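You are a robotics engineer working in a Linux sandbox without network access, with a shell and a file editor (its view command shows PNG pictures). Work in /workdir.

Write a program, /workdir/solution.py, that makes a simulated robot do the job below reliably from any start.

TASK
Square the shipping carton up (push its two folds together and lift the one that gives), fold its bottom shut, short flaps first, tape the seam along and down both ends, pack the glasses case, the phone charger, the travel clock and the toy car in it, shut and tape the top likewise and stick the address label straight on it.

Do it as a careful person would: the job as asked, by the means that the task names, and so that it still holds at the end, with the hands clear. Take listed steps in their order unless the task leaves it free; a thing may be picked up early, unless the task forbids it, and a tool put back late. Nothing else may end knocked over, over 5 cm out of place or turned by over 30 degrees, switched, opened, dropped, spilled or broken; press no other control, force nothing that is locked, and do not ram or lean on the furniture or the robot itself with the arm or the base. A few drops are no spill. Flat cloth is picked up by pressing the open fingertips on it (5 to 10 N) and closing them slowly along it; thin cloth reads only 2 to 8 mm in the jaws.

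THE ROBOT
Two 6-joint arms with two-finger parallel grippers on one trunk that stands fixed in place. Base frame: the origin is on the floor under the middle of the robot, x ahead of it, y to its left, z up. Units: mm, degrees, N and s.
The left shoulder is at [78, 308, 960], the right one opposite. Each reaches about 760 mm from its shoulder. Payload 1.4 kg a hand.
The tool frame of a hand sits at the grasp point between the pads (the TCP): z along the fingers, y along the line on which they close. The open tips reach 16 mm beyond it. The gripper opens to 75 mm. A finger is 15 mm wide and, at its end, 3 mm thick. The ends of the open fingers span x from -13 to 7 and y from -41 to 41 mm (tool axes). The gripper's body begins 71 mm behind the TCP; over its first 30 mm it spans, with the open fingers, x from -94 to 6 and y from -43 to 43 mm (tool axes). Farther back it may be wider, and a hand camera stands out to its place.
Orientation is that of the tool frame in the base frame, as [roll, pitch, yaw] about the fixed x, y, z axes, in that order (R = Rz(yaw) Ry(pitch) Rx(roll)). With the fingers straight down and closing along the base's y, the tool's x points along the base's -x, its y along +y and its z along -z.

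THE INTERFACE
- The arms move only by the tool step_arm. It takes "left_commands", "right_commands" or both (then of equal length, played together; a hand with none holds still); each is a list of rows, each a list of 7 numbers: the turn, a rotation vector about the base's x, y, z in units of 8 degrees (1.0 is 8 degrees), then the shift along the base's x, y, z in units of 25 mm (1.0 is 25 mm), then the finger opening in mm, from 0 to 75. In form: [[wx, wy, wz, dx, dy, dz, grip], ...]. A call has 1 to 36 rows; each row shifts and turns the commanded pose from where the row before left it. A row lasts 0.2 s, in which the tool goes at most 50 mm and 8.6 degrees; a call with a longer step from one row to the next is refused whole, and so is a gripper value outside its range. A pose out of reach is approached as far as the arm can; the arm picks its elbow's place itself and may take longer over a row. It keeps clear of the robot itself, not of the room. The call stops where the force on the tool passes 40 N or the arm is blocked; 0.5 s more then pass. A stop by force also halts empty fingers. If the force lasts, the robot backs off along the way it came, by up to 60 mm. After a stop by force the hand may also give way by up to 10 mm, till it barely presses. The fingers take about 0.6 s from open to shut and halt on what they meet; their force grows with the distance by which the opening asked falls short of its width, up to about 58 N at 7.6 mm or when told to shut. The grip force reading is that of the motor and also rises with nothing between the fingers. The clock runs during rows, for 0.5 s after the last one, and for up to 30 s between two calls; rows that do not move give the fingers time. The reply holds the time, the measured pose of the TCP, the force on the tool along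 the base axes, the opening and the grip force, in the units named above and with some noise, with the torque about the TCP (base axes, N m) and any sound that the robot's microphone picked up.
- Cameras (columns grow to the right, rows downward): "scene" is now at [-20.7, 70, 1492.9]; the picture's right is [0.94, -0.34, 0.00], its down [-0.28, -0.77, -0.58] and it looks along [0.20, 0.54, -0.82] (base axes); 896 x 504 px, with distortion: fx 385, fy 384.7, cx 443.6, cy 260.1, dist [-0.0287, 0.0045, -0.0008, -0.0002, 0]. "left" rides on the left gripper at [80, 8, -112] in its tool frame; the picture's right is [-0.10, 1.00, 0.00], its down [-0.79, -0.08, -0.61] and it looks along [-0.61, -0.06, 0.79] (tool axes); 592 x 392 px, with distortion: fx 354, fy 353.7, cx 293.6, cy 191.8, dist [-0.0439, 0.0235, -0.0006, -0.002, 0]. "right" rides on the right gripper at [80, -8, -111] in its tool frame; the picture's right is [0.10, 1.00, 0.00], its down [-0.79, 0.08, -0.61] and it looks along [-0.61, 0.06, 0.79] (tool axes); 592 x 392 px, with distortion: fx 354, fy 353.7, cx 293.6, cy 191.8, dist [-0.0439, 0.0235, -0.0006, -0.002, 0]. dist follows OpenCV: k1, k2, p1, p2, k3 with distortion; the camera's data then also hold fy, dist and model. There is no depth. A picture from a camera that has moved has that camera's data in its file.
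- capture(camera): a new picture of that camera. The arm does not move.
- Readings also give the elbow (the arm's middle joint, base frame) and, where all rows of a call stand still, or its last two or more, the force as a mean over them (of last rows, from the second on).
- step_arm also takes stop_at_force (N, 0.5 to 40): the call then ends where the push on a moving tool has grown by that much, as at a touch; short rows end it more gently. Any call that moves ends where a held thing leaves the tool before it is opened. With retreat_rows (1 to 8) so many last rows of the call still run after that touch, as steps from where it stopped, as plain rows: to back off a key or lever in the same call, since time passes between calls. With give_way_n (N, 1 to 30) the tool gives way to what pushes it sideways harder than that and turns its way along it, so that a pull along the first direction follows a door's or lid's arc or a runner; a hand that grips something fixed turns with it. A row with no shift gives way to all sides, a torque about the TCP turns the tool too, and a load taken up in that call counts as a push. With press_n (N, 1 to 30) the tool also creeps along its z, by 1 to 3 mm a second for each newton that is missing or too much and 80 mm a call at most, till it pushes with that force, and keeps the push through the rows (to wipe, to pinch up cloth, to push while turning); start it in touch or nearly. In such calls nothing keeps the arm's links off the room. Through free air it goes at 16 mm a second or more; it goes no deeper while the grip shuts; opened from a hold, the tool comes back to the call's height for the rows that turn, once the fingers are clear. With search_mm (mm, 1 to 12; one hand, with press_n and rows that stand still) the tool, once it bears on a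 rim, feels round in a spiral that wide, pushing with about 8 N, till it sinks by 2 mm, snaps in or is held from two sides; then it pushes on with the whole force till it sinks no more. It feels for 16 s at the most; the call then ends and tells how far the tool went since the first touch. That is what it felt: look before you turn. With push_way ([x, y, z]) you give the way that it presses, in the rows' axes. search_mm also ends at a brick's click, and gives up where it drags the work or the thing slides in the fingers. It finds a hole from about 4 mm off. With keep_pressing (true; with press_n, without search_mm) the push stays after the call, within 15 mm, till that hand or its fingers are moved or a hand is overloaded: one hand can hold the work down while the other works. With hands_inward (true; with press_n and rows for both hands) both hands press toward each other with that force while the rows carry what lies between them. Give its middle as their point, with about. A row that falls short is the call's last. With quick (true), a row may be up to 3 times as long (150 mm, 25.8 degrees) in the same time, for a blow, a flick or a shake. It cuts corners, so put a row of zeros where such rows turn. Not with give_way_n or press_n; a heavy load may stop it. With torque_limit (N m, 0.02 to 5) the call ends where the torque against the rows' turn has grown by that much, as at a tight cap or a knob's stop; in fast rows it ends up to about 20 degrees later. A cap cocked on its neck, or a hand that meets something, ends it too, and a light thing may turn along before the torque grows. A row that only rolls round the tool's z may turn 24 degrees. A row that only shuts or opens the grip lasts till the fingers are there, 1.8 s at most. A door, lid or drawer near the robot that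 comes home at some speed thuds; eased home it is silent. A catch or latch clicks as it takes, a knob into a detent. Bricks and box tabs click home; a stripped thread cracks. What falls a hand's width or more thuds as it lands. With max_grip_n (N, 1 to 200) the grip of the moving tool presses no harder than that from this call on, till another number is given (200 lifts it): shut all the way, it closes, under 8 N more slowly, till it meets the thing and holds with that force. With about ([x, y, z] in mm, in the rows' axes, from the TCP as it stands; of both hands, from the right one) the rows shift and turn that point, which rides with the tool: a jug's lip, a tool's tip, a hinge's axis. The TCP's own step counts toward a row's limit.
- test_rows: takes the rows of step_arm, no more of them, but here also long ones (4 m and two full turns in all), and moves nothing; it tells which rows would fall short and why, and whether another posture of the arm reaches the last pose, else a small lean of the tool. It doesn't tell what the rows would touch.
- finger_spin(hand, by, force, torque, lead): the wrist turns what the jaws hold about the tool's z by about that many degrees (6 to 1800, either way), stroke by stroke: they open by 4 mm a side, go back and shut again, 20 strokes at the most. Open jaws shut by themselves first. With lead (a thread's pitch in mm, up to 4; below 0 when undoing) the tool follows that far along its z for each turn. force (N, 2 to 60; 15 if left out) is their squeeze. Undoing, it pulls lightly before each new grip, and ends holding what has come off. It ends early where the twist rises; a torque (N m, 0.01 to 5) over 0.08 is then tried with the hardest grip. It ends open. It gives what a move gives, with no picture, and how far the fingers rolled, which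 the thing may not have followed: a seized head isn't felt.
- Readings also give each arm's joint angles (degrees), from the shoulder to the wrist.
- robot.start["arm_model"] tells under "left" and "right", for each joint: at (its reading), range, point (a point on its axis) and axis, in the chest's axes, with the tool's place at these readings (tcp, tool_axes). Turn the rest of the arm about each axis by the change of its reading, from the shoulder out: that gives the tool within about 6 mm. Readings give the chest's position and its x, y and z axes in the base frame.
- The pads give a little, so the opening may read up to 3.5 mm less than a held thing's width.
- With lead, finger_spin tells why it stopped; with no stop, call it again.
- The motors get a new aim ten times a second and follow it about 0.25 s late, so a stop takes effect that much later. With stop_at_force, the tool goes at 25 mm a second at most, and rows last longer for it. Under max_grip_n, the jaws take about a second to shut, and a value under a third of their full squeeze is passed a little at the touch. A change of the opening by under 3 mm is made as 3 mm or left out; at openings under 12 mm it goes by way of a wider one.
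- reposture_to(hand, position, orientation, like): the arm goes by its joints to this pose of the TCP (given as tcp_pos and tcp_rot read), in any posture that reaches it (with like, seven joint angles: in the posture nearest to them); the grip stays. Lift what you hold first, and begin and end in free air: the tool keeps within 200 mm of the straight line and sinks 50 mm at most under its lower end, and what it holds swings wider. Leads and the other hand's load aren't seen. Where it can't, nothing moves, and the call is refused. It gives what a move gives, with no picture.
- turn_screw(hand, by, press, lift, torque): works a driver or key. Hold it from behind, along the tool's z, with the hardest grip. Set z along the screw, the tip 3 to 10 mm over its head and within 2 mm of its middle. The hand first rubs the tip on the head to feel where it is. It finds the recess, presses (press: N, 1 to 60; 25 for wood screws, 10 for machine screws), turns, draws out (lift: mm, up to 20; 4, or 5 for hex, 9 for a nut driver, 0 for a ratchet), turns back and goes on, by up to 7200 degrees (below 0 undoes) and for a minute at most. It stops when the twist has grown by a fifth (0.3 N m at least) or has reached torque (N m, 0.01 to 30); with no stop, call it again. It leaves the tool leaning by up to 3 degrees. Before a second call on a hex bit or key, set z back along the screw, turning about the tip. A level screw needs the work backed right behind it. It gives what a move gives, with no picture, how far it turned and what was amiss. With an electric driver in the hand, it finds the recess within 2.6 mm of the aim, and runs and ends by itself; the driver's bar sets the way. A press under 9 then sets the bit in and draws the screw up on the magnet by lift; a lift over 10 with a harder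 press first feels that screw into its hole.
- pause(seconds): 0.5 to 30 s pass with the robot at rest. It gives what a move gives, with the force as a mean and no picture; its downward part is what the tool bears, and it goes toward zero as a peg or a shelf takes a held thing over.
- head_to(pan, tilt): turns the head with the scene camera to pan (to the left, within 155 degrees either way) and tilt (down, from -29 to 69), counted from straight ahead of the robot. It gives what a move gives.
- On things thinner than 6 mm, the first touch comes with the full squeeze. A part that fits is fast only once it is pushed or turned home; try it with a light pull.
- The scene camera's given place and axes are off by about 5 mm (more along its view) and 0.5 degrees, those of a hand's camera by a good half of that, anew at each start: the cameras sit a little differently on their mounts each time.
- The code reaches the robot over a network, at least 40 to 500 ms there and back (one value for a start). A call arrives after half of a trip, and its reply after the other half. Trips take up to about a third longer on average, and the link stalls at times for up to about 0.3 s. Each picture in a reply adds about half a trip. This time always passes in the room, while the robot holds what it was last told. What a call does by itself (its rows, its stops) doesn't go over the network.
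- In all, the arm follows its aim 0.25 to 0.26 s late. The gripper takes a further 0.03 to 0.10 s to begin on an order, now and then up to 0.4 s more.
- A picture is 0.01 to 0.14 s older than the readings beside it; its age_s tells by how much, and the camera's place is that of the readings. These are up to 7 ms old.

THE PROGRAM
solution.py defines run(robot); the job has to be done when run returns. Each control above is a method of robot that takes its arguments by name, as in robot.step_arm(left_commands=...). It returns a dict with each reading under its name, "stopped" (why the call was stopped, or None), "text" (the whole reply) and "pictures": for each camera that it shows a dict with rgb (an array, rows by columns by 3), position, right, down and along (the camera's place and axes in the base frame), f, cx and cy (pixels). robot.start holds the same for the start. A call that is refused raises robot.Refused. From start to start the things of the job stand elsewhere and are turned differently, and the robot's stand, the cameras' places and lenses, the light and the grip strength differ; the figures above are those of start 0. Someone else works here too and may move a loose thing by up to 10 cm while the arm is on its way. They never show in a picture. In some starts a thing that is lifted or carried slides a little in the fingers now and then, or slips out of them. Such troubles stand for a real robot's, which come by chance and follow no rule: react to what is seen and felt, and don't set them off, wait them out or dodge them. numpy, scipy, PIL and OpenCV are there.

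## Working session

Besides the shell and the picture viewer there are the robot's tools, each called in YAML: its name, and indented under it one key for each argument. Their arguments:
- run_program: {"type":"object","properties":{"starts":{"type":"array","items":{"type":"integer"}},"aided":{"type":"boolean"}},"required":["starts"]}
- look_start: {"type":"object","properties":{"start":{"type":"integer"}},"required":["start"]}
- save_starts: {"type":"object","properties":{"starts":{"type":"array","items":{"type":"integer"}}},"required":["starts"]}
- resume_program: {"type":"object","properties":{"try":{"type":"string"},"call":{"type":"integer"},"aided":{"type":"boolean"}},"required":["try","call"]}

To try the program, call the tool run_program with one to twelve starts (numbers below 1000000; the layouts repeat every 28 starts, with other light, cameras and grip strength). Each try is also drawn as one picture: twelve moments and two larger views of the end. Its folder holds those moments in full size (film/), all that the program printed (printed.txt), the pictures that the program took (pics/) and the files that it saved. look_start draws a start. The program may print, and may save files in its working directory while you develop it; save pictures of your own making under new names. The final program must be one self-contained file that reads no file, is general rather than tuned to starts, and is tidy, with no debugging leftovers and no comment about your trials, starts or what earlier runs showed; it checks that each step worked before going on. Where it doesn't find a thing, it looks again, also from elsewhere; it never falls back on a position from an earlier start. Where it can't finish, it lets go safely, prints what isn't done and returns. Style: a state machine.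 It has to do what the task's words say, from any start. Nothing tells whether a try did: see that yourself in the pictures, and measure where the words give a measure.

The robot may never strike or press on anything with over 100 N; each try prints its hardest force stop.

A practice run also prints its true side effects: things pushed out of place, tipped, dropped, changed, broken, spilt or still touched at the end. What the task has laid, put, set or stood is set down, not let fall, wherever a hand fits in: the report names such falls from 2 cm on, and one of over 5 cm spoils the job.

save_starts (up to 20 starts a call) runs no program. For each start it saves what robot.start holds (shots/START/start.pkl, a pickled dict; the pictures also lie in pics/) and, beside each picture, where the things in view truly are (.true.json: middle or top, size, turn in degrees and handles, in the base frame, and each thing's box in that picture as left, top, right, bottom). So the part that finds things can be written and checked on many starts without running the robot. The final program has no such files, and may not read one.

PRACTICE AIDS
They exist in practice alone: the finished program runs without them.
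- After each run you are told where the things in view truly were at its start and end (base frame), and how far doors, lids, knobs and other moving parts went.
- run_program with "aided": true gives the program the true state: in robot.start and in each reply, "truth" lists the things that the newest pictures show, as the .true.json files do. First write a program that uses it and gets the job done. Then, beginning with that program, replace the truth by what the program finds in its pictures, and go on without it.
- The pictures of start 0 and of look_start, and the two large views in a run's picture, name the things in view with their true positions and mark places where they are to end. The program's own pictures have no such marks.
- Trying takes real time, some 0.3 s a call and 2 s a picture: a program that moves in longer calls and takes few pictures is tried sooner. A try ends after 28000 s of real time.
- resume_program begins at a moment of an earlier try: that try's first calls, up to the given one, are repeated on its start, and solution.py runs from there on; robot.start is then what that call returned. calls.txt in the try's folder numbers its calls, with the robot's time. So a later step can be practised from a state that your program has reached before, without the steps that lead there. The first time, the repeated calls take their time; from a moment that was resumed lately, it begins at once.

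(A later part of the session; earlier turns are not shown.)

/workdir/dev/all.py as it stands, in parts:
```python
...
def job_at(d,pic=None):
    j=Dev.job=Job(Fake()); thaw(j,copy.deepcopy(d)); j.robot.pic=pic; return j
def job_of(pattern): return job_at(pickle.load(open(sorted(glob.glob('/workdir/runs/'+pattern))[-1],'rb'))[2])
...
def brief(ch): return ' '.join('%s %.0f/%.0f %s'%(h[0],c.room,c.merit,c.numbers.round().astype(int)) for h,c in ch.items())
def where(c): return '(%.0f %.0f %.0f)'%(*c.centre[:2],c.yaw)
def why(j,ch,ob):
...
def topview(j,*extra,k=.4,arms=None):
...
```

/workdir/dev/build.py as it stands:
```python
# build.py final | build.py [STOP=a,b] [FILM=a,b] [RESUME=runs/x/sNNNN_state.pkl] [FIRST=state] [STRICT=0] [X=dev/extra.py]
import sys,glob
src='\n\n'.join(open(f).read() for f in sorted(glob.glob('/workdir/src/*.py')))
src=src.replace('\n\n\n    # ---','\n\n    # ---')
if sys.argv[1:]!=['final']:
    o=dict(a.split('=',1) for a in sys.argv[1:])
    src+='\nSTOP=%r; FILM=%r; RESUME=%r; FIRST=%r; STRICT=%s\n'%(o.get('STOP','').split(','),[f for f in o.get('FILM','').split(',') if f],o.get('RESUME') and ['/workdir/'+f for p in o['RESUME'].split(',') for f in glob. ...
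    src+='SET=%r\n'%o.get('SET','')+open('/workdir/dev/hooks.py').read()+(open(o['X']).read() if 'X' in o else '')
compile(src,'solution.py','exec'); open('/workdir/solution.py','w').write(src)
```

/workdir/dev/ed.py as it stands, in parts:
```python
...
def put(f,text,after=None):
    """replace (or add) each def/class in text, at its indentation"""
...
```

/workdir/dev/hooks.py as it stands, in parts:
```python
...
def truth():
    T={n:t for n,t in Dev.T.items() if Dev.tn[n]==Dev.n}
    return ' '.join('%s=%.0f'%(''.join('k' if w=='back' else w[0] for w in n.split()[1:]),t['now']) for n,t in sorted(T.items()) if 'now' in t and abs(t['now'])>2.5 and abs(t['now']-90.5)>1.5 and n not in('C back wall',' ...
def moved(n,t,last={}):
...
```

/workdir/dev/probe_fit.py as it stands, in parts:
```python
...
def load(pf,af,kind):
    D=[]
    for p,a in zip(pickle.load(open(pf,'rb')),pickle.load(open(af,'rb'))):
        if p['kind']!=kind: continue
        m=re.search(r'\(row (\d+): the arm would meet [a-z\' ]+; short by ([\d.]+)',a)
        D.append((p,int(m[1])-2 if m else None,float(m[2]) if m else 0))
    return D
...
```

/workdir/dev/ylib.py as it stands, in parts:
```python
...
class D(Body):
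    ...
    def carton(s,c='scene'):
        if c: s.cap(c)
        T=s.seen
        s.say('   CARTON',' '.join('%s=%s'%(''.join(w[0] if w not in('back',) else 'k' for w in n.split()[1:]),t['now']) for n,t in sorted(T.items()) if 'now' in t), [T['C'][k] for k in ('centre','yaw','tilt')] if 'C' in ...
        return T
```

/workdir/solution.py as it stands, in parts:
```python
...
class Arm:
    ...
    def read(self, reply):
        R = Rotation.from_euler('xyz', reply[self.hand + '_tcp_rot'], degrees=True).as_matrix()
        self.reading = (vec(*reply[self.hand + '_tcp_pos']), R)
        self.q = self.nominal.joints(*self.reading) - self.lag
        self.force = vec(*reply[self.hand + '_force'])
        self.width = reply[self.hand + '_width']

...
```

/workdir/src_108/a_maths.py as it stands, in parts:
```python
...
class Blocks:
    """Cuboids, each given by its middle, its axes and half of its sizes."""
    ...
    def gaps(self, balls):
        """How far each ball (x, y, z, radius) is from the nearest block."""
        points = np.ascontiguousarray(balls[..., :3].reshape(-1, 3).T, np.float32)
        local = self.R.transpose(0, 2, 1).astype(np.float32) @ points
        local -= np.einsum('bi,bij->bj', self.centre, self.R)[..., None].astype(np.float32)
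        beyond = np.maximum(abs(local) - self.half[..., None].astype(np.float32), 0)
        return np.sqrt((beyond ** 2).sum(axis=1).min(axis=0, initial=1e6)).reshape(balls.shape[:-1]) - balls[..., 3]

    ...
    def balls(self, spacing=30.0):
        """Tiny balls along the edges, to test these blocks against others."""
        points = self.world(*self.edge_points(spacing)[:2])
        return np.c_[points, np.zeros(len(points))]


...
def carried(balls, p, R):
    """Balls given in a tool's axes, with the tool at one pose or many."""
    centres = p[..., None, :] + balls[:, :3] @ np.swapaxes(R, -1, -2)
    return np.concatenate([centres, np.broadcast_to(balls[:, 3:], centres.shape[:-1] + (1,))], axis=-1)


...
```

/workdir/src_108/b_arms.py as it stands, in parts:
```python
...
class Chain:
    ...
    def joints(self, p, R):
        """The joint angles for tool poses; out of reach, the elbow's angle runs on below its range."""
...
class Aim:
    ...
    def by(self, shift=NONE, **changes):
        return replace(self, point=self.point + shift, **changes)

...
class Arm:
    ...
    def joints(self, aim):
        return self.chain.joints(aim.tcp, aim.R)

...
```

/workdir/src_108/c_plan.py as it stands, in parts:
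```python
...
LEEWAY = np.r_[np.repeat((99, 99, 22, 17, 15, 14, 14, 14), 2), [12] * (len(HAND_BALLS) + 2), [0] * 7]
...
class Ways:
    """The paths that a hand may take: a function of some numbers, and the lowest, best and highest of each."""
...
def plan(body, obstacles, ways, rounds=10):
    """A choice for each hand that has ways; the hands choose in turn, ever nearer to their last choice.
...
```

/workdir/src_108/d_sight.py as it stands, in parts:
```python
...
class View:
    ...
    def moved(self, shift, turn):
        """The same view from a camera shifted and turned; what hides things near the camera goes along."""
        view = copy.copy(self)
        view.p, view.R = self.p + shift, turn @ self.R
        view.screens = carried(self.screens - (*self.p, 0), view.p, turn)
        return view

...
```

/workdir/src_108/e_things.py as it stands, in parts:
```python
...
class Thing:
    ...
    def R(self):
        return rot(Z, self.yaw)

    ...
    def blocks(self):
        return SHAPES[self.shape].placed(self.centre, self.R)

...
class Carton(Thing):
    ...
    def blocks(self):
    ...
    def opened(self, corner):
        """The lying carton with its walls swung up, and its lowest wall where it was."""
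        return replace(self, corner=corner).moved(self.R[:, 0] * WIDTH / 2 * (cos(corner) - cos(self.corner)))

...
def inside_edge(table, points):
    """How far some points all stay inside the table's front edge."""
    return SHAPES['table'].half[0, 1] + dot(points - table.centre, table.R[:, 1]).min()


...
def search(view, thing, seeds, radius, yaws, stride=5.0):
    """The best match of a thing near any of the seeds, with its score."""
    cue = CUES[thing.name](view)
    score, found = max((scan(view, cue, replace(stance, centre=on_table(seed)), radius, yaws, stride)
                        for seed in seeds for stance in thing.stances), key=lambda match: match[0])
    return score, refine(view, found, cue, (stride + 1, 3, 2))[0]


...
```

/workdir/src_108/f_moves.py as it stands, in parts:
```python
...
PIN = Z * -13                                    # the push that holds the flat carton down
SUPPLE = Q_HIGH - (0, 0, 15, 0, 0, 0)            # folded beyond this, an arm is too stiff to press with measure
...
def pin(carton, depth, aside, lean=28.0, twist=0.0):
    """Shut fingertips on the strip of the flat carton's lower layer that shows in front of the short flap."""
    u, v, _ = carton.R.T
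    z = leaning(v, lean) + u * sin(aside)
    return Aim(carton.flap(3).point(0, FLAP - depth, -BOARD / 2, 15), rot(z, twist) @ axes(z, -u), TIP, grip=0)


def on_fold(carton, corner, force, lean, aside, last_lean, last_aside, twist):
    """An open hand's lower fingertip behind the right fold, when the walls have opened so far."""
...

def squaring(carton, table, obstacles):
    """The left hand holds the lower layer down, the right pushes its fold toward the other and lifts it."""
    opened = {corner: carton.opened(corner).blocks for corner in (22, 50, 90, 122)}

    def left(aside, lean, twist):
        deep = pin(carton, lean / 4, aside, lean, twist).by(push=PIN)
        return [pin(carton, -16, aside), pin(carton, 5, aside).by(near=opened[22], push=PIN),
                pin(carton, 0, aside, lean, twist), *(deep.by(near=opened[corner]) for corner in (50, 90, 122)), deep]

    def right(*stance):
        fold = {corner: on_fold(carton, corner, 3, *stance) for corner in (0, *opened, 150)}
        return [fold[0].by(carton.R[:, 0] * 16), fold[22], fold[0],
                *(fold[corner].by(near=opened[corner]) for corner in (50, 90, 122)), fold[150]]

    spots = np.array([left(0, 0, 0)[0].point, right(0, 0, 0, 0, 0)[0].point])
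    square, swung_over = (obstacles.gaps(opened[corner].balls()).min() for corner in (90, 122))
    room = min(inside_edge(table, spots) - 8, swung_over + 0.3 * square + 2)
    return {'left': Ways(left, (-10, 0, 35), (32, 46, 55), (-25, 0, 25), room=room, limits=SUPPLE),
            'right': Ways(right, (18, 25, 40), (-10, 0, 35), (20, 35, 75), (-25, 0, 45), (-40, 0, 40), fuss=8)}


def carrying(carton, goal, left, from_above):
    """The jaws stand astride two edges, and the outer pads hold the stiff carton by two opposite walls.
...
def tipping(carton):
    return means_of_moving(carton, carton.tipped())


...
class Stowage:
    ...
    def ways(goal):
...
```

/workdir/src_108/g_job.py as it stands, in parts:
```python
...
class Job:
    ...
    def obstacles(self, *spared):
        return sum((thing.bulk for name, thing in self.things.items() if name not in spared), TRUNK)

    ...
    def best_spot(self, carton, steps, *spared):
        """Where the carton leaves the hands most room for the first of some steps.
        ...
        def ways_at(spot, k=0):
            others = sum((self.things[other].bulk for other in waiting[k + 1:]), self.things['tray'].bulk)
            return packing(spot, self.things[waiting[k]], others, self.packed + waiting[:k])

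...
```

```bash
cd /workdir; sed -n '/== calibrate/,/== recover 146/p' runs/109_start106/log.txt | cut -c1-170
```

```text
== calibrate 12 t 44.6 cpu 26.1
  restate r [-2. -1.  0.] False
  shares 23 83 92
  found 59 table 0.66 [-12.   30.7] -0
  found 59 gun 0.76 [-16.3  -1.5] 0
  found 59 tray 0.77 [-0.8 22.7] 1
  found 59 label 0.86 [-4.2 22. ] -0
  found 59 feeder 0.70 [-3.4 22.2] 2
  found 59 clock 0.63 [-0.9 20.6] -6
  found 59 case 0.70 [ 1.8 17.8] 6
  found 59 car 0.72 [5.8 9.8] 10
  found 59 charger 0.86 [ 0.5 17.4] -0
  found 59 leaflet 0.67 [-10.6   8.8] 1
== square_up 59 t 135.1 cpu 30.8
  plan l 25/25 [120  -5   1   7 191] r 25/25 [120   0   0   0 180]
65 perf l 1,1,-1 p0 w0 r 1,3,-2 p0 w0  C=445,-72,742/-88/0
  seen 67 (456 -146 -84.8) L c2 [0 0 0 0] -> (451 -146 -87.5) L c2 [0 0 0 0] 1.00 err [ 3.  1. -0.] 0.5 
  seen 67 (371 -131 -101.1) L c2 [0 0 0 0] -> (333 -143 -96.3) L c2 [0 0 0 0] 0.17 err [-104.    4.   -0.] -8.3 
  plan l 12/8 [ -5  36 -12] r 25/25 [25 -2 33 -4  0]
73 feel l -2,4,1 p4 w0  C=445,-72,742/-88/0
  feel [0.  0.  0.1]
74 squa l -2,2,0 p0 w0 r 3,0,2 p0 w75  C=445,-72,742/-88/0
76 hold l 0,-2,5 p0 w0  C=445,-72,742/-88/0
81 hold l -3,-3,-3 p13 w0  C=449,-73,742/-88/0
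82 swin r 3,-2,-3 p4 w75  C=449,-72,742/-88/0
83 swin r -2,1,-1 p1 w75  C=450,-72,742/-88/0
84 squa r -1,1,-1 p0 w75  C=450,-72,742/-88/0
85 squa l -1,2,-5 p0 w0  C=450,-72,742/-88/0
86 hold l 0,0,0 p0 w0  C=450,-72,742/-88/0
87 hold l -6,-1,-3 p13 w0  C=452,-72,742/-88/0
88 swin r 4,1,-2 p4 w75  C=453,-70,742/-87/0
90 swin r 1,11,1 p3 w75  C=459,-5,742/-86/0
92 squa r 1,-1,-1 p0 w75  C=459,-5,742/-86/0
93 squa l 0,1,-2 p0 w0  C=459,-5,742/-86/0
  seen 96 (448 -87 -87.5) L c78 [0 0 0 0] -> (481 -126 -84.4) L c108 [0 0 0 0] 0.41 err [  24. -145.   -0.] 1.6 
  seen 96 (451 -146 -87.5) L c2 [0 0 0 0] -> (477 -78 -85.1) L c2 [0 0 0 0] 0.77 err [11.  2. -0.] 0.9 
SETBACK the carton has fallen flat again ['square_up']
== recover 96 t 267.6 cpu 64.0
98 reco l -4,0,1 p0 w25  C=459,-5,742/-86/0
  restate r [-1. -0.  2.] False
100 reco r -3,-1,2 p0 w75  C=459,-5,742/-86/0
101 back l -2,0,0 p0 w25  C=459,-5,742/-86/0
102 back r -4,1,1 p0 w75  C=459,-5,742/-86/0
  seen 104 (477 -78 -85.1) L c2 [0 0 0 0] -> (477 -78 -85.1) L c2 [0 0 0 0] 0.76 err [11.  2. -0.] 0.9 
== square_up 104 t 278.5 cpu 64.4
  plan l 25/25 [119  -2   1   1 185] r 25/25 [120   0   0   0 180]
112 perf l 0,2,3 p0 w0 r -4,3,-4 p0 w0  C=432,-17,742/-85/0
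  seen 114 (448 -93 -83.6) L c2 [0 0 0 0] -> (443 -91 -84.1) L c2 [0 0 0 0] 0.93 err [ 4.  1. -0.] 0.9 
  seen 114 (477 -78 -85.1) L c2 [0 0 0 0] -> (444 -91 -84.1) L c2 [0 0 0 0] 0.93 err [ 4.  1. -0.] 0.9 
  plan l 13/6 [-3 32 -7] r 25/25 [25  0 35 -4  4]
121 feel l -3,2,0 p4 w0  C=432,-17,742/-85/0
  feel [-0.  -0.  -0.8]
122 squa l -1,3,-3 p0 w0 r 0,0,-2 p0 w75  C=432,-17,742/-85/0
125 hold l -1,-1,0 p0 w0  C=432,-17,742/-85/0
127 hold l -2,2,-2 p13 w0  C=439,-19,742/-86/0
128 swin r 1,5,2 p4 w75  C=439,-19,742/-86/0
129 swin r 0,4,3 p1 w75  C=439,-18,742/-86/0
130 squa r 2,1,1 p0 w75  C=439,-18,742/-86/0
131 squa l 0,6,-3 p0 w0  C=439,-18,742/-86/0
132 hold l 1,3,-2 p0 w0  C=439,-18,742/-86/0
137 hold l -1,-3,-2 p13 w0  C=445,-19,742/-87/0
138 swin r 6,10,-4 p4 w75 kbf=5 C=448,-14,751/-85/4
140 swin r 0,10,4 p3 w75  C=275,176,768/-39/10
142 squa r 2,1,2 p0 w75  C=275,176,768/-39/10
143 squa l 1,-3,3 p0 w0  C=275,176,768/-39/10
  seen 146 (437 -32 -84.1) L c78 [0 0 0 0] -> (401 16 -71.7) L c95 [0 0 0 0] 0.17 err [ 128. -166.  -26.] -32.7 
  seen 146 (444 -91 -84.1) L c2 [0 0 0 0] -> (468 -98 -91.0) L c2 [0 0 0 0] 0.25 err [ 194. -199.  -26.] -52.0 
  seen 146 (437 -32 -84.1) L c78 [0 0 0 0] -> (340 74 -40.9) L c105 [0 0 0 0] 0.32 err [  80. -114.  -26.] -1.9 
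  seen 146 (444 -91 -84.1) L c2 [0 0 0 0] -> (457 32 -39.9) L c2 [0 0 0 0] 0.35 err [125. -96. -26.] -0.9 
  seen 146 (437 -32 -84.1) L c78 [0 0 0 0] -> (331 132 -42.9) L c21 [0 0 0 0] 0.52 err [  4.   4. -26.] -3.9 
  seen 146 (444 -91 -84.1) L c2 [0 0 0 0] -> (640 -100 -42.7) L c2 [0 0 0 0] 0.31 err [ 310. -225.  -26.] -3.7 
SETBACK the carton has fallen flat again ['square_up']
== recover 146 t 409.5 cpu 106.9
```

```bash
cd /workdir; sed -i "s/and n not in('C back wall','C left wall'))/and n not in('C back wall','C left wall')[:1+(Dev.state!='square_up')])/" dev/hooks.py; python3 dev/build.py RESUME='109_start106/s0059*' STOP=tip_over,recover FILM=hold_down,swing,left STRICT=6 && python3 -c "import ast;ast.parse(open('solution.py').read())"
```

```text
(no output)
```

resume_program:
  try: "109_start106"
  call: 59
  aided: true

```text
start 106: the program ran to its end; ended at 344 s after 131 calls; force stops 0; side effects: none; picture: runs/110_start106/film.png
truly, at the start (base frame, mm): shipping carton middle [383.0, -57.0, 742.0], turned -102.0 degrees; glasses case middle [277.0, -572.0, 762.0], turned -120.0 degrees; shipping carton inside top [339.0, -48.0, 818.0], turned -102.0 degrees; phone charger middle [241.0, -458.0, 758.0], turned -126.0 degrees; travel clock middle [198.0, -520.0, 772.0], turned -117.0 degrees; toy car middle [157.0, -586.0, 763.0], turned -119.0 degrees; address label middle [447.0, -522.0, 815.0], turned -99.0 degrees; shipping carton left bottom flap middle [307.0, -6.0, 748.0], turned to 0.0 degrees (shut 90.0, open 0.0); shipping carton front bottom flap middle [296.0, -39.0, 742.0], turned to 0.0 degrees (shut 90.0, open 0.0); lost property tray middle [238.0, -547.0, 747.0], turned -122.0 degrees; shipping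 carton left wall middle [390.0, -23.0, 748.0], turned to 2.0 degrees (shut 90.0, open 0.0); shipping carton back bottom flap middle [266.0, -186.0, 751.0], turned to 0.0 degrees (shut 90.0, open 0.0); shipping carton back wall middle [353.0, -204.0, 751.0], turned to 178.0 degrees (shut 90.0, open 0.0); shipping carton left top flap middle [473.0, -40.0, 748.0], turned to 0.0 degrees (shut 90.0, open 0.0); shipping carton right bottom flap middle [262.0, -221.0, 744.0], turned to -0.0 degrees (shut 90.0, open 0.0); shipping carton front top flap middle [470.0, -75.0, 742.0], turned to 0.0 degrees (shut 90.0, open 0.0)
truly, at the end (base frame, mm): shipping carton middle [458.0, -64.0, 742.0], turned -85.0 degrees; glasses case middle [277.0, -572.0, 762.0], turned -120.0 degrees; shipping carton inside top [413.0, -68.0, 819.0], turned -85.0 degrees; phone charger middle [241.0, -458.0, 758.0], turned -126.0 degrees; travel clock middle [198.0, -520.0, 772.0], turned -117.0 degrees; toy car middle [157.0, -586.0, 763.0], turned -119.0 degrees; address label middle [447.0, -522.0, 815.0], turned -99.0 degrees
truly, parts that move: shipping carton left bottom flap turns from 90 (shut) to 0 (open) degrees: 0 at the start, 0 to 0.5 on the way, 0.4 at the end; shipping carton front bottom flap turns from 90 (shut) to 0 (open) degrees: 0 at the start, 0 to 0.8 on the way, -0 at the end; shipping carton left wall turns from 90 (shut) to 0 (open) degrees: 2 at the start, 2 to 135 on the way, 90.6 at the end; shipping carton back bottom flap turns from 90 (shut) to 0 (open) degrees: 0 at the start, 0 to 5.2 on the way, 0.6 at the end; shipping carton back wall turns from 90 (shut) to 0 (open) degrees: 178 at the start, 45 to 178 on the way, 89.4 at the end; shipping carton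 left top flap turns from 90 (shut) to 0 (open) degrees: 0 at the start, 0 to 0 on the way, 0 at the end; shipping carton right bottom flap turns from 90 (shut) to 0 (open) degrees: -0 at the start, -2.2 to 2.4 on the way, 1.5 at the end; shipping carton front top flap turns from 90 (shut) to 0 (open) degrees: 0 at the start, 0 to 0 on the way, 0 at the end
```

```bash
cd /workdir && cut -c1-150 runs/110_start106/log.txt
```

```text
resumed 59 square_up 0.6
== square_up 59 t 0 cpu 0.7
  plan l 25/25 [120  -5   1   7 191] r 25/25 [120   0   0   0 180]
65 perf l -2,2,-4 p0 w0 r -1,-1,-3 p0 w0  C=445,-72,742/-88/0
  seen 67 (456 -146 -84.8) L c2 [0 0 0 0] -> (451 -146 -87.8) L c2 [0 0 0 0] 1.00 err [ 3.  1. -0.] 0.2 
  seen 67 (371 -131 -101.1) L c2 [0 0 0 0] -> (333 -142 -96.5) L c2 [0 0 0 0] 0.18 err [-104.    4.   -0.] -8.5 
  plan l 12/8 [ -6  36 -10] r 25/25 [25  0 35 -2  3]
72 feel l -1,1,2 p4 w0  C=445,-72,742/-88/0
  feel [0.  0.  0.6]
73 squa l -1,0,4 p0 w0 r 3,0,-1 p0 w75  C=445,-72,742/-88/0
77 hold l 0,-2,5 p0 w0  C=445,-72,742/-88/0
84 hold l -1,0,1 p0 w0  C=448,-73,742/-89/0
87 hold l -2,-3,3 p0 w0  C=449,-74,742/-88/0
90 hold l -1,-3,0 p2 w0  C=450,-74,742/-88/0
93 hold l -3,-4,-4 p13 w0  C=450,-74,742/-88/0
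96 swin r 1,-1,-2 p2 w75  C=450,-74,742/-88/0
99 swin r 1,-9,-2 p2 w75  C=450,-74,742/-88/0
102 swin r 0,-1,0 p4 w75  C=450,-74,742/-88/0
105 swin r -1,0,-1 p4 w75 lw=6 rw=6 C=450,-73,742/-88/0
108 swin r 0,0,-2 p4 w75 lw=15 rw=15 C=450,-73,742/-88/0
111 swin r 0,-1,0 p4 w75 lw=22 rw=22 C=450,-73,742/-88/0
114 swin r 1,0,0 p1 w75 lw=12 rw=12 C=450,-73,742/-88/0
117 swin r 1,0,2 p1 w75 lw=7 rw=7 C=450,-73,742/-88/0
120 swin r -2,0,1 p1 w75 lw=5 rw=5 C=450,-73,742/-88/0
123 squa r 0,-1,0 p0 w75 lw=5 rw=5 C=450,-73,742/-88/0
124 squa l -1,4,-3 p0 w0 lw=5 rw=5 C=450,-73,742/-88/0
125 hold l 0,-1,0 p0 w0 lw=5 rw=5 C=450,-73,742/-88/0
131 hold l -2,-3,1 p0 w0 lw=4 rw=4 C=451,-73,742/-88/0
134 hold l -4,-3,1 p0 w0 lw=3 rw=3 C=452,-72,742/-88/0
137 hold l -4,-2,0 p2 w0 lw=3 rw=3 C=452,-72,742/-88/0
140 hold l -6,-3,-4 p13 w0 lw=3 rw=3 C=452,-72,742/-88/0
143 swin r 0,-1,-1 p2 w75 lw=3 rw=3 C=452,-72,742/-88/0
146 swin r 1,-7,-2 p2 w75 lw=3 rw=3 C=452,-72,742/-88/0
149 swin r -1,1,-1 p4 w75 lw=3 rw=3 C=452,-72,742/-88/0
152 swin r -2,3,2 p4 w75 lw=8 rw=8 C=452,-72,742/-88/0
155 swin r -2,3,1 p4 w75 lw=17 rw=17 C=452,-72,742/-88/0
158 swin r -1,0,-2 p4 w75 lw=34 rw=34 C=453,-71,742/-88/0
161 swin r 9,-9,-12 p3 w75 kbf=5 lw=37 rw=37 C=456,-67,743/-86/1
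164 swin r 8,0,-1 p3 w75 lw=57 rw=57 C=457,-64,743/-85/1
167 swin r 5,0,-1 p3 w75 lw=72 rw=72 C=457,-64,743/-85/1
170 swin r 3,1,0 p2 w75 lw=86 rw=86 C=457,-64,743/-85/1
173 swin r 1,3,2 p3 w75 lw=102 rw=102 C=457,-64,742/-85/0
176 swin r 0,4,3 p3 w75 lw=117 rw=117 C=457,-64,742/-85/0
179 swin r -1,8,6 p3 w75 lw=133 rw=133 C=458,-64,742/-85/0
182 swin r -1,-7,33 p3 w75 lw=135 rw=135 C=458,-64,742/-85/0
186 squa r 2,0,0 p0 w75  C=458,-64,742/-85/0
187 squa l -2,0,-1 p0 w0  C=458,-64,742/-85/0
  seen 190 (449 -87 -87.8) L c78 [0 0 0 0] -> (459 -62 -83.8) L c91 [0 0 0 0] 0.87 err [ 1.  0. -0.] 1.2 
  seen 190 (451 -146 -87.8) L c2 [0 0 0 0] -> (467 -120 -83.2) L c2 [0 0 0 0] 0.36 err [-0. 19. -0.] 1.8 
== stop tip_over 190 342.8
```

```bash
cd /workdir && cat > dev/sq.py <<'E'
import re,glob,sys
for run in sorted(sum((glob.glob('runs/%s_start*'%r) for r in sys.argv[1:]),[])):
    txt=open(run+'/log.txt').read()
    for seg in txt.split('== ')[1:]:
        if not seg.startswith('square_up') or ' feel l' not in seg: continue
        a,b=seg.split(' feel l',1)
        pl=re.findall(r'plan (l .*)',a)[-1]; C=re.findall(r'C=(\S+)',b)
        H=re.findall(r'hold l (\S+) p13',b); W=re.findall(r'swin r (\S+)',b)
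        print(run[5:].replace('start',''),C[0].replace(',742','')[:-2],re.sub(' +',' ',pl),'lev',re.search(r'feel \[.* (\S+) *\]',b)[1],'H',*H,'W',*W[:4],'|',(re.findall(r'SETBACK the (.{20})',b)+[''])[0])
E
python3 dev/sq.py 100 105 109
```

```text
Traceback (most recent call last):
  File "/workdir/dev/sq.py", line 9, in <module>
    print(run[5:].replace('start',''),C[0].replace(',742','')[:-2],re.sub(' +',' ',pl),'lev',re.search(r'feel \[.* (\S+) *\]',b)[1],'H',*H,'W',*W[:4],'|',(re.findall(r'SETBACK the (.{20})',b)+[''])[0])
                                      ~^^^
IndexError: list index out of range
```

```bash
cd /workdir && sed -i "s/C=re.findall(r'C=(\\\\S+)',b)/C=re.findall(r'C=(\\\\S+)',b)+['?  ']/" dev/sq.py && python3 dev/sq.py 100 105 109 | cut -c1-175
```

```text
100_77 ? l 17/17 [ 6 44 -1] r 25/20 [29 22 47 31 18] lev 2.2 H -1,-2,-2 -1,-2,-2 W 3,-2,-1 2,1,5 1,4,1 4,5,38 | 
100_78 449,-98/-88 l 9/6 [-8 38 -9] r 25/25 [25 0 35 0 0] lev 2.8 H -5,-3,4 W -2,22,6 | finger has slipped o
100_78 443,-127/-84 l 14/9 [ 0 34 -7] r 23/21 [18 -7 35 10 14] lev 3.5 H -2,-1,-3 -1,-5,-3 W 4,0,-3 1,2,0 15,-4,-3 -2,11,2 | carton has fallen fl
100_78 443,-35/-86 l 12/8 [ -6 36 -11] r 25/25 [25 0 35 0 0] lev 2.0 H -2,-2,-3 -4,-2,-3 W 2,-1,3 3,0,5 -5,20,8 | finger has slipped o
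100_78 442,-67/-85 l 12/8 [ -4 36 -11] r 25/25 [25 0 35 0 0] lev 2.2 H 0,-1,-3 -2,-2,-3 W -1,1,-1 -3,2,1 11,-1,-1 -5,10,2 | carton has fallen fl
100_78 439,-95/-86 l 12/7 [-5 34 -7] r 25/25 [25 0 35 0 0] lev 2.6 H -3,1,-3 0,-1,-3 W 0,-2,-1 -3,-1,1 11,-3,0 -2,8,3 | carton has fallen fl
100_78 442,-90/-85 l 13/8 [ -4 36 -11] r 25/25 [25 0 35 0 0] lev 2.6 H 0,-3,-3 -2,0,-4 W 3,1,4 -3,2,2 3,19,5 | finger has slipped o
100_79 ? l 17/17 [ 7 46 -2] r 25/25 [25 0 35 0 0] lev 0.1 H -4,-1,-3 -5,0,-5 W 6,0,4 5,2,2 10,5,5 7,1,34 | 
100_80 ? l 10/9 [-7 45 -4] r 15/13 [19 11 48 23 3] lev 3.6 H -1,-2,-2 0,-2,-1 W 0,-3,-7 -1,-1,-1 2,-1,1 5,12,38 | 
100_81 472,9/-74 l 17/17 [ 7 46 -2] r 25/25 [25 1 37 2 0] lev 3.5 H -1,2,-3 -2,1,-3 W 2,1,-4 -2,2,1 1,3,-1 -2,-7,30 | 
100_82 ? l 17/17 [ 7 46 0] r 17/15 [18 12 35 1 0] lev 6.2 H 1,-3,5 -4,-1,-5 W 3,-3,-2 2,6,4 4,25,6 | finger has slipped o
100_82 ? l 17/17 [ 7 46 0] r 24/23 [19 13 41 5 -7] lev 6.3 H -1,0,-2 -1,-3,-3 W 3,2,-3 2,4,10 2,1,-3 2,-1,32 | 
100_83 ? l 16/11 [ 5 33 -7] r 25/25 [25 0 35 0 0] lev 1.6 H -3,0,-2 -2,-2,-2 W 2,1,0 1,0,1 1,6,0 5,-3,34 | 
100_85 541,-77/-124 l 17/17 [ 7 46 0] r 22/21 [18 -2 33 -2 -1] lev 1.1 H -3,-1,-3 -4,-1,-5 W 6,-1,1 4,1,1 9,4,2 5,2,34 | 
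100_86 ? l 17/17 [ 7 46 0] r 25/20 [31 19 47 33 27] lev -5.9 H -2,-2,-2 -1,-4,-2 W 1,-6,-1 -2,-2,5 -1,-2,4 5,5,44 | 
100_87 ? l 13/9 [-3 36 -7] r 25/24 [20 7 38 -3 13] lev 1.0 H -3,0,-2 -3,-2,-2 W 7,-1,1 4,-1,5 7,1,2 6,6,35 | 
100_88 ? l 16/16 [ 5 45 -4] r 24/14 [26 32 59 38 39] lev -0.3 H -1,-2,-2 -2,-1,-1 W 1,-1,-5 -1,1,3 0,-2,-2 2,2,33 | 
100_89 440,84/-104 l 17/12 [ 8 34 -7] r 25/25 [ 24 -1 34 -11 10] lev -0.4 H 1,2,-1 -1,1,-1 W 4,1,0 1,3,0 4,6,2 1,-2,34 | 
105_100 ? l 17/17 [ 7 43 -1] r 25/20 [29 21 40 34 28] lev -1.6 H -2,0,-1 0,-3,-1 W -4,1,-6 -3,3,1 -4,4,-4 2,2,34 | 
105_101 ? l 17/17 [ 7 46 0] r 25/25 [25 0 35 0 0] lev 0.7 H -2,-7,4 -2,-3,-4 W 4,-4,-5 -2,4,2 0,3,-1 -2,-6,33 | 
105_90 ? l 17/17 [ 7 46 0] r 25/25 [24 2 35 -4 9] lev -0.3 H -4,1,-3 -4,-2,-4 W 2,-3,-1 1,0,1 3,-1,2 5,-1,36 | 
105_92 ? l 17/16 [ 7 43 -5] r 25/24 [26 6 38 17 18] lev 1.1 H -2,0,-2 -1,-4,-2 W 6,1,-1 4,3,5 4,3,3 6,3,41 | 
105_93 ? l 8/8 [-8 45 -2] r 15/14 [19 7 42 8 2] lev -0.3 H -4,0,-2 1,-2,-2 W 3,-7,-4 1,-3,1 3,-6,-1 3,-5,37 | 
105_94 421,75/-51 l 4/4 [ 0 46 0] r 25/24 [24 17 37 6 1] lev -1.3 H -3,-1,-2 -1,-1,-2 W 2,2,-2 1,2,2 -1,4,-1 3,-8,31 | 
105_95 588,150/-121 l 15/15 [ 1 46 -1] r 25/24 [28 -4 54 -2 9] lev 0.7 H -2,1,-3 0,6,2 W 3,-3,-3 4,0,2 21,22,16 | finger has slipped o
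105_95 602,147/-123 l 17/17 [ 7 46 2] r 25/24 [24 0 53 5 2] lev 0.9 H -4,5,-2 -5,8,-4 W 1,-4,-4 7,4,11 21,22,18 | finger has slipped o
105_95 525,218/-69 l 17/17 [ 7 46 0] r 25/17 [31 27 42 39 39] lev 0.3 H -3,3,-2 -1,-2,-1 W -1,1,-5 -4,4,3 -2,4,-5 2,0,33 | 
105_96 ? l 17/14 [ 7 37 -8] r 25/24 [ 26 -1 35 -16 6] lev 0.1 H -3,-3,-2 -4,-3,-2 W 8,-1,2 8,2,2 12,3,3 8,0,33 | 
105_97 ? l 16/10 [ 7 33 -7] r 25/24 [ 26 1 33 -13 16] lev 0.5 H -2,1,-2 -1,-2,-1 W 5,-1,2 4,1,3 8,4,5 5,1,37 | 
105_98 ? l 12/12 [ 0 46 0] r 18/12 [27 8 75 12 30] lev 1. H -3,0,-2 -3,1,-3 W 0,2,-5 3,7,9 1,6,4 3,11,46 | 
105_99 498,257/-92 l 11/10 [-8 43 -5] r 20/17 [19 8 46 21 26] lev 1.4 H 1,-2,-2 1,-5,-2 W -1,-3,-5 -1,-1,2 1,0,-1 3,2,39 | 
109_102 ? l 15/14 [ 2 39 -4] r 25/23 [24 2 43 6 34] lev 0.8 H 0,1,-2 -1,-1,-1 W 2,-3,-4 2,0,2 2,1,0 2,2,34 | 
109_103 584,226/-107 l 17/17 [ 7 46 0] r 25/20 [30 1 72 11 21] lev 0.7 H -2,1,-2 -3,2,-4 W 2,-3,-7 2,1,1 1,-2,-2 4,8,39 | 
109_104 ? l 17/17 [ 7 46 0] r 25/23 [18 10 41 -1 11] lev 1.7 H -4,1,-2 -2,2,-3 W 2,0,0 1,0,2 12,20,8 | finger has slipped o
109_104 ? l 17/17 [ 7 46 0] r 25/24 [19 5 44 1 18] lev 1.4 H -4,1,-2 -3,-1,-3 W 0,1,-1 0,1,1 0,0,-1 5,3,37 | 
109_105 479,252/-71 l 17/17 [ 7 46 2] r 25/20 [27 19 41 35 27] lev -0.2 H -1,-2,-2 0,-3,-2 W 6,1,-1 3,5,1 4,6,1 5,6,40 | 
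109_106 445,-72/-88 l 12/8 [ -5 36 -12] r 25/25 [25 -2 33 -4 0] lev 0.1 H -3,-3,-3 -6,-1,-3 W 3,-2,-3 -2,1,-1 4,1,-2 1,11,1 | carton has fallen fl
109_106 432,-17/-85 l 13/6 [-3 32 -7] r 25/25 [25 0 35 -4 4] lev -0.8 H -2,2,-2 -1,-3,-2 W 1,5,2 0,4,3 6,10,-4 0,10,4 | carton has fallen fl
109_106 428,-42/-79 l 12/7 [-5 33 -1] r 25/25 [25 -1 35 -3 3] lev 0. H -2,-1,-3 0,-4,-3 W 9,0,-1 -1,3,4 -1,13,-2 -2,11,5 | carton has fallen fl
109_106 442,-63/-85 l 13/9 [-3 35 -9] r 25/25 [25 -1 37 -1 -1] lev -0.5 H -1,-4,-2 0,-4,-3 W 7,0,-2 -2,3,1 -3,19,3 | finger has slipped o
109_106 444,-102/-86 l 13/9 [-2 35 -9] r 25/25 [25 1 35 -4 -4] lev -0.4 H -2,-2,-3 -5,0,-3 W 3,2,1 0,3,1 5,11,-5 0,13,3 | carton has fallen fl
109_106 443,-52/-85 l 11/8 [-8 38 -6] r 25/25 [25 0 35 0 -1] lev 0.3 H -2,-2,-3 W -4,21,1 | finger has slipped o
109_107 497,-70/-124 l 17/17 [ 7 46 -2] r 25/25 [25 1 36 -5 2] lev 0.4 H -5,-1,-3 -5,-1,-4 W 4,-1,1 2,1,2 8,4,5 5,2,34 | 
109_108 438,277/-83 l 10/8 [-10 39 -3] r 20/18 [20 8 49 13 14] lev -1.4 H -1,-3,-2 W 1,26,7 | finger has slipped o
109_108 444,276/-78 l 9/9 [-4 45 -3] r 15/13 [18 9 44 24 5] lev -2.2 H 0,1,-2 0,-2,-2 W 1,-4,-4 0,0,1 1,-1,1 6,6,40 | 
109_109 488,9/-106 l 17/17 [ 7 46 -2] r 14/13 [18 8 33 -1 1] lev -0.5 H -2,0,-2 -2,-2,-2 W 4,0,0 4,0,1 5,1,1 3,-1,34 | 
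109_110 520,21/-94 l 17/17 [ 7 46 0] r 22/21 [18 15 36 3 5] lev -0.5 H -1,0,-2 -2,-2,-2 W 6,0,1 5,1,4 6,2,4 4,-2,36 | 
109_111 448,25/-88 l 17/11 [ 6 33 -6] r 25/25 [24 1 32 -4 2] lev -0.1 H -3,-2,-2 -3,-1,-2 W 2,0,2 3,0,2 3,1,1 -1,-7,35 | 
109_113 541,-77/-124 l 17/17 [ 7 46 0] r 22/21 [18 1 33 -3 1] lev -0. H -5,1,-3 -4,0,-5 W 6,-1,3 5,0,3 9,3,4 6,1,35 | 
```

```bash
cd /workdir && cat > /tmp/t1.py <<'E'
exec(open('/workdir/dev/all.py').read())
j=job_of('109_start106/s0104*'); c=j.things['carton']; arm=j.body.left
for ok,st in [(1,s) for s in ((5,33,-7),(7,33,-7),(-3,36,-7),(2,39,-4),(-8,43,-5),(-7,45,-4),(7,46,0))]+[(0,s) for s in ((-5,36,-12),(-6,36,-10),(-3,32,-7),(-5,33,-1),(-3,35,-9),(-2,35,-9),(0,34,-7),(-4,36,-11))]:
    a=pin(c,st[1]/4,*st); b=arm.balls(arm.joints(a),0)
    corner=carried(np.array([(6,43,-71,0),(6,-43,-71,0),(6,43,-100,0),(6,-43,-100,0)],float),a.tcp,a.R)
    print(ok,st,[round((c.opened(k).blocks.gaps(b)+LEEWAY).min()) for k in (30,36,42,50,60,90)],[round(c.opened(k).blocks.gaps(corner).min()) for k in (30,36,42,50,60)])
j=job_of('109_start106/s0059*')
cv2.imwrite('/tmp/m.png',topview(j,c,k=.6))
E
python3 /tmp/t1.py
```

```text
1 (5, 33, -7) [16, 19, 16, 15, 22, 30] [26, 13, 7, 19, 22]
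1 (7, 33, -7) [17, 19, 18, 16, 22, 33] [27, 14, 7, 19, 22]
1 (-3, 36, -7) [15, 17, 14, 18, 29, 21] [24, 11, 10, 21, 28]
1 (2, 39, -4) [24, 28, 26, 28, 32, 32] [26, 17, 13, 24, 33]
1 (-8, 43, -5) [23, 22, 24, 30, 30, 21] [24, 18, 19, 28, 41]
1 (-7, 45, -4) [27, 26, 28, 30, 30, 25] [25, 21, 22, 31, 43]
1 (7, 46, 0) [30, 30, 30, 30, 30, 30] [32, 25, 23, 32, 44]
0 (-5, 36, -12) [7, 12, 8, 12, 24, 15] [24, 12, 11, 22, 29]
0 (-6, 36, -10) [10, 11, 9, 15, 26, 15] [23, 11, 11, 22, 28]
0 (-3, 32, -7) [10, 12, 8, 12, 24, 18] [22, 8, 5, 18, 20]
0 (-5, 33, -1) [20, 15, 15, 22, 32, 21] [19, 6, 5, 19, 21]
0 (-3, 35, -9) [11, 14, 11, 14, 25, 19] [24, 11, 9, 21, 26]
0 (-2, 35, -9) [11, 16, 12, 14, 24, 20] [24, 12, 9, 21, 26]
0 (0, 34, -7) [14, 18, 14, 15, 25, 23] [24, 12, 7, 20, 24]
0 (-4, 36, -11) [9, 13, 10, 13, 24, 17] [24, 12, 11, 22, 29]
```

View /tmp/m.png

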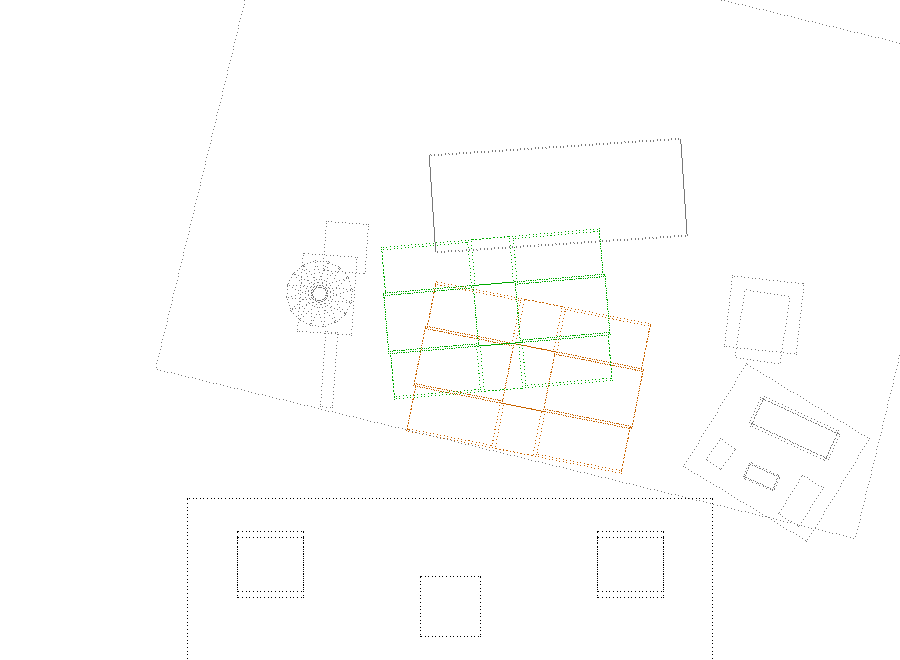

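```bash
cd /workdir && cat > /tmp/e.py <<'E'
exec(open('/workdir/dev/ed.py').read())
put('f_moves','''
def squaring(carton, table, obstacles):
    """The left hand holds the lower layer down, the right pushes its fold toward the other and lifts it."""
    corners = 29, 42, 90, 122
    opened = {corner: carton.opened(corner).moved(carton.R[:, 1] * -8 * (corner < 90)).blocks for corner in corners}

    def left(aside, lean, twist):
        deep = pin(carton, lean / 4, aside, lean, twist).by(push=PIN)
        return [pin(carton, -16, aside), pin(carton, 5, aside).by(near=carton.opened(22).blocks, push=PIN),
                pin(carton, 0, aside, lean, twist), *(deep.by(near=opened[corner]) for corner in corners), deep]

    def right(*stance):
        fold = {corner: on_fold(carton, corner, 3, *stance) for corner in (0, 22, *corners, 150)}
        return [fold[0].by(carton.R[:, 0] * 16), fold[22], fold[0],
                *(fold[corner].by(near=opened[corner] if corner > 40 else Blocks()) for corner in corners), fold[150]]

    spots = np.array([left(0, 0, 0)[0].point, right(0, 0, 0, 0, 0)[0].point])
    square, swung_over = (obstacles.gaps(opened[corner].balls()).min() for corner in (90, 122))
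    room = min(inside_edge(table, spots) - 8, swung_over + 0.3 * square + 2)
    return {'left': Ways(left, (-10, 0, 35), (32, 46, 55), (-25, 0, 25), room=room, limits=SUPPLE),
            'right': Ways(right, (18, 25, 40), (-10, 0, 35), (20, 35, 75), (-25, 0, 45), (-40, 0, 40), fuss=8)}
''')
E
python3 /tmp/e.py; cat > /tmp/t2.py <<'E'
exec(open('/workdir/dev/all.py').read())
for pat in sys.argv[1:]:
    j=job_at(pickle.load(open(sorted(glob.glob('runs/%s/s*square_up*'%pat))[0],'rb'))[2])
    ob=j.obstacles('carton'); ways_at=partial(squaring, table=j.things['table'], obstacles=ob)
    g=j.best_spot(j.things['carton'],[ways_at, lambda spot: tipping(spot.opened(75))])
    ch=plan(j.body,ob,ways_at(g)); print(pat,where(j.things['carton']),where(g),'cap %.0f'%ch['left'].ways.room,brief(ch)[:8],why(j,ch,ob),flush=True)
E
(python3 /tmp/t2.py 109_start106 109_start111 105_start94 > /tmp/o1 &  python3 /tmp/t2.py 100_start78 105_start97 109_start108 > /tmp/o2; wait); cat /tmp/o1 /tmp/o2
```

```text
109_start106 (371 -131 -101) (449 -101 -85) cap 14 l 10/6 [ l[-9 34  0] 10:near24@4 25:ob26@2 | r[25  0 35 -2  3] 
109_start111 (447 -55 -89) (466 -52 -109) cap 22 l 17/17  l[ 7 45 -2] 17:near8@1 | r[25  1 35 -2  4] 
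105_start94 (489 -1 -96) (465 12 -39) cap 25 l 17/16  l[ 9 43  0] 17:near8@1 17:lo2@2 22:ob27@2 | r[18 35 31 13 17] 24:near5@4 24:arm37@2
100_start78 (372 -129 -102) (506 -142 -84) cap 3 l 3/3 [  l[ 0 46  0] 14:near12@1 | r[25  0 35  0  0] 
105_start97 (382 32 -125) (445 45 -103) cap 12 l 12/10  l[ 3 37 -5] 13:near14@3 | r[26  2 31 -7 14] 
109_start108 (390 152 -71) (438 194 -78) cap 16 l 11/8 [ l[-6 35  0] 11:near24@4 16:arm31@6 16:ob26@2 | r[18  6 46  9  5] 10:ob5@0 13:lo2@7 16:arm27@6
```

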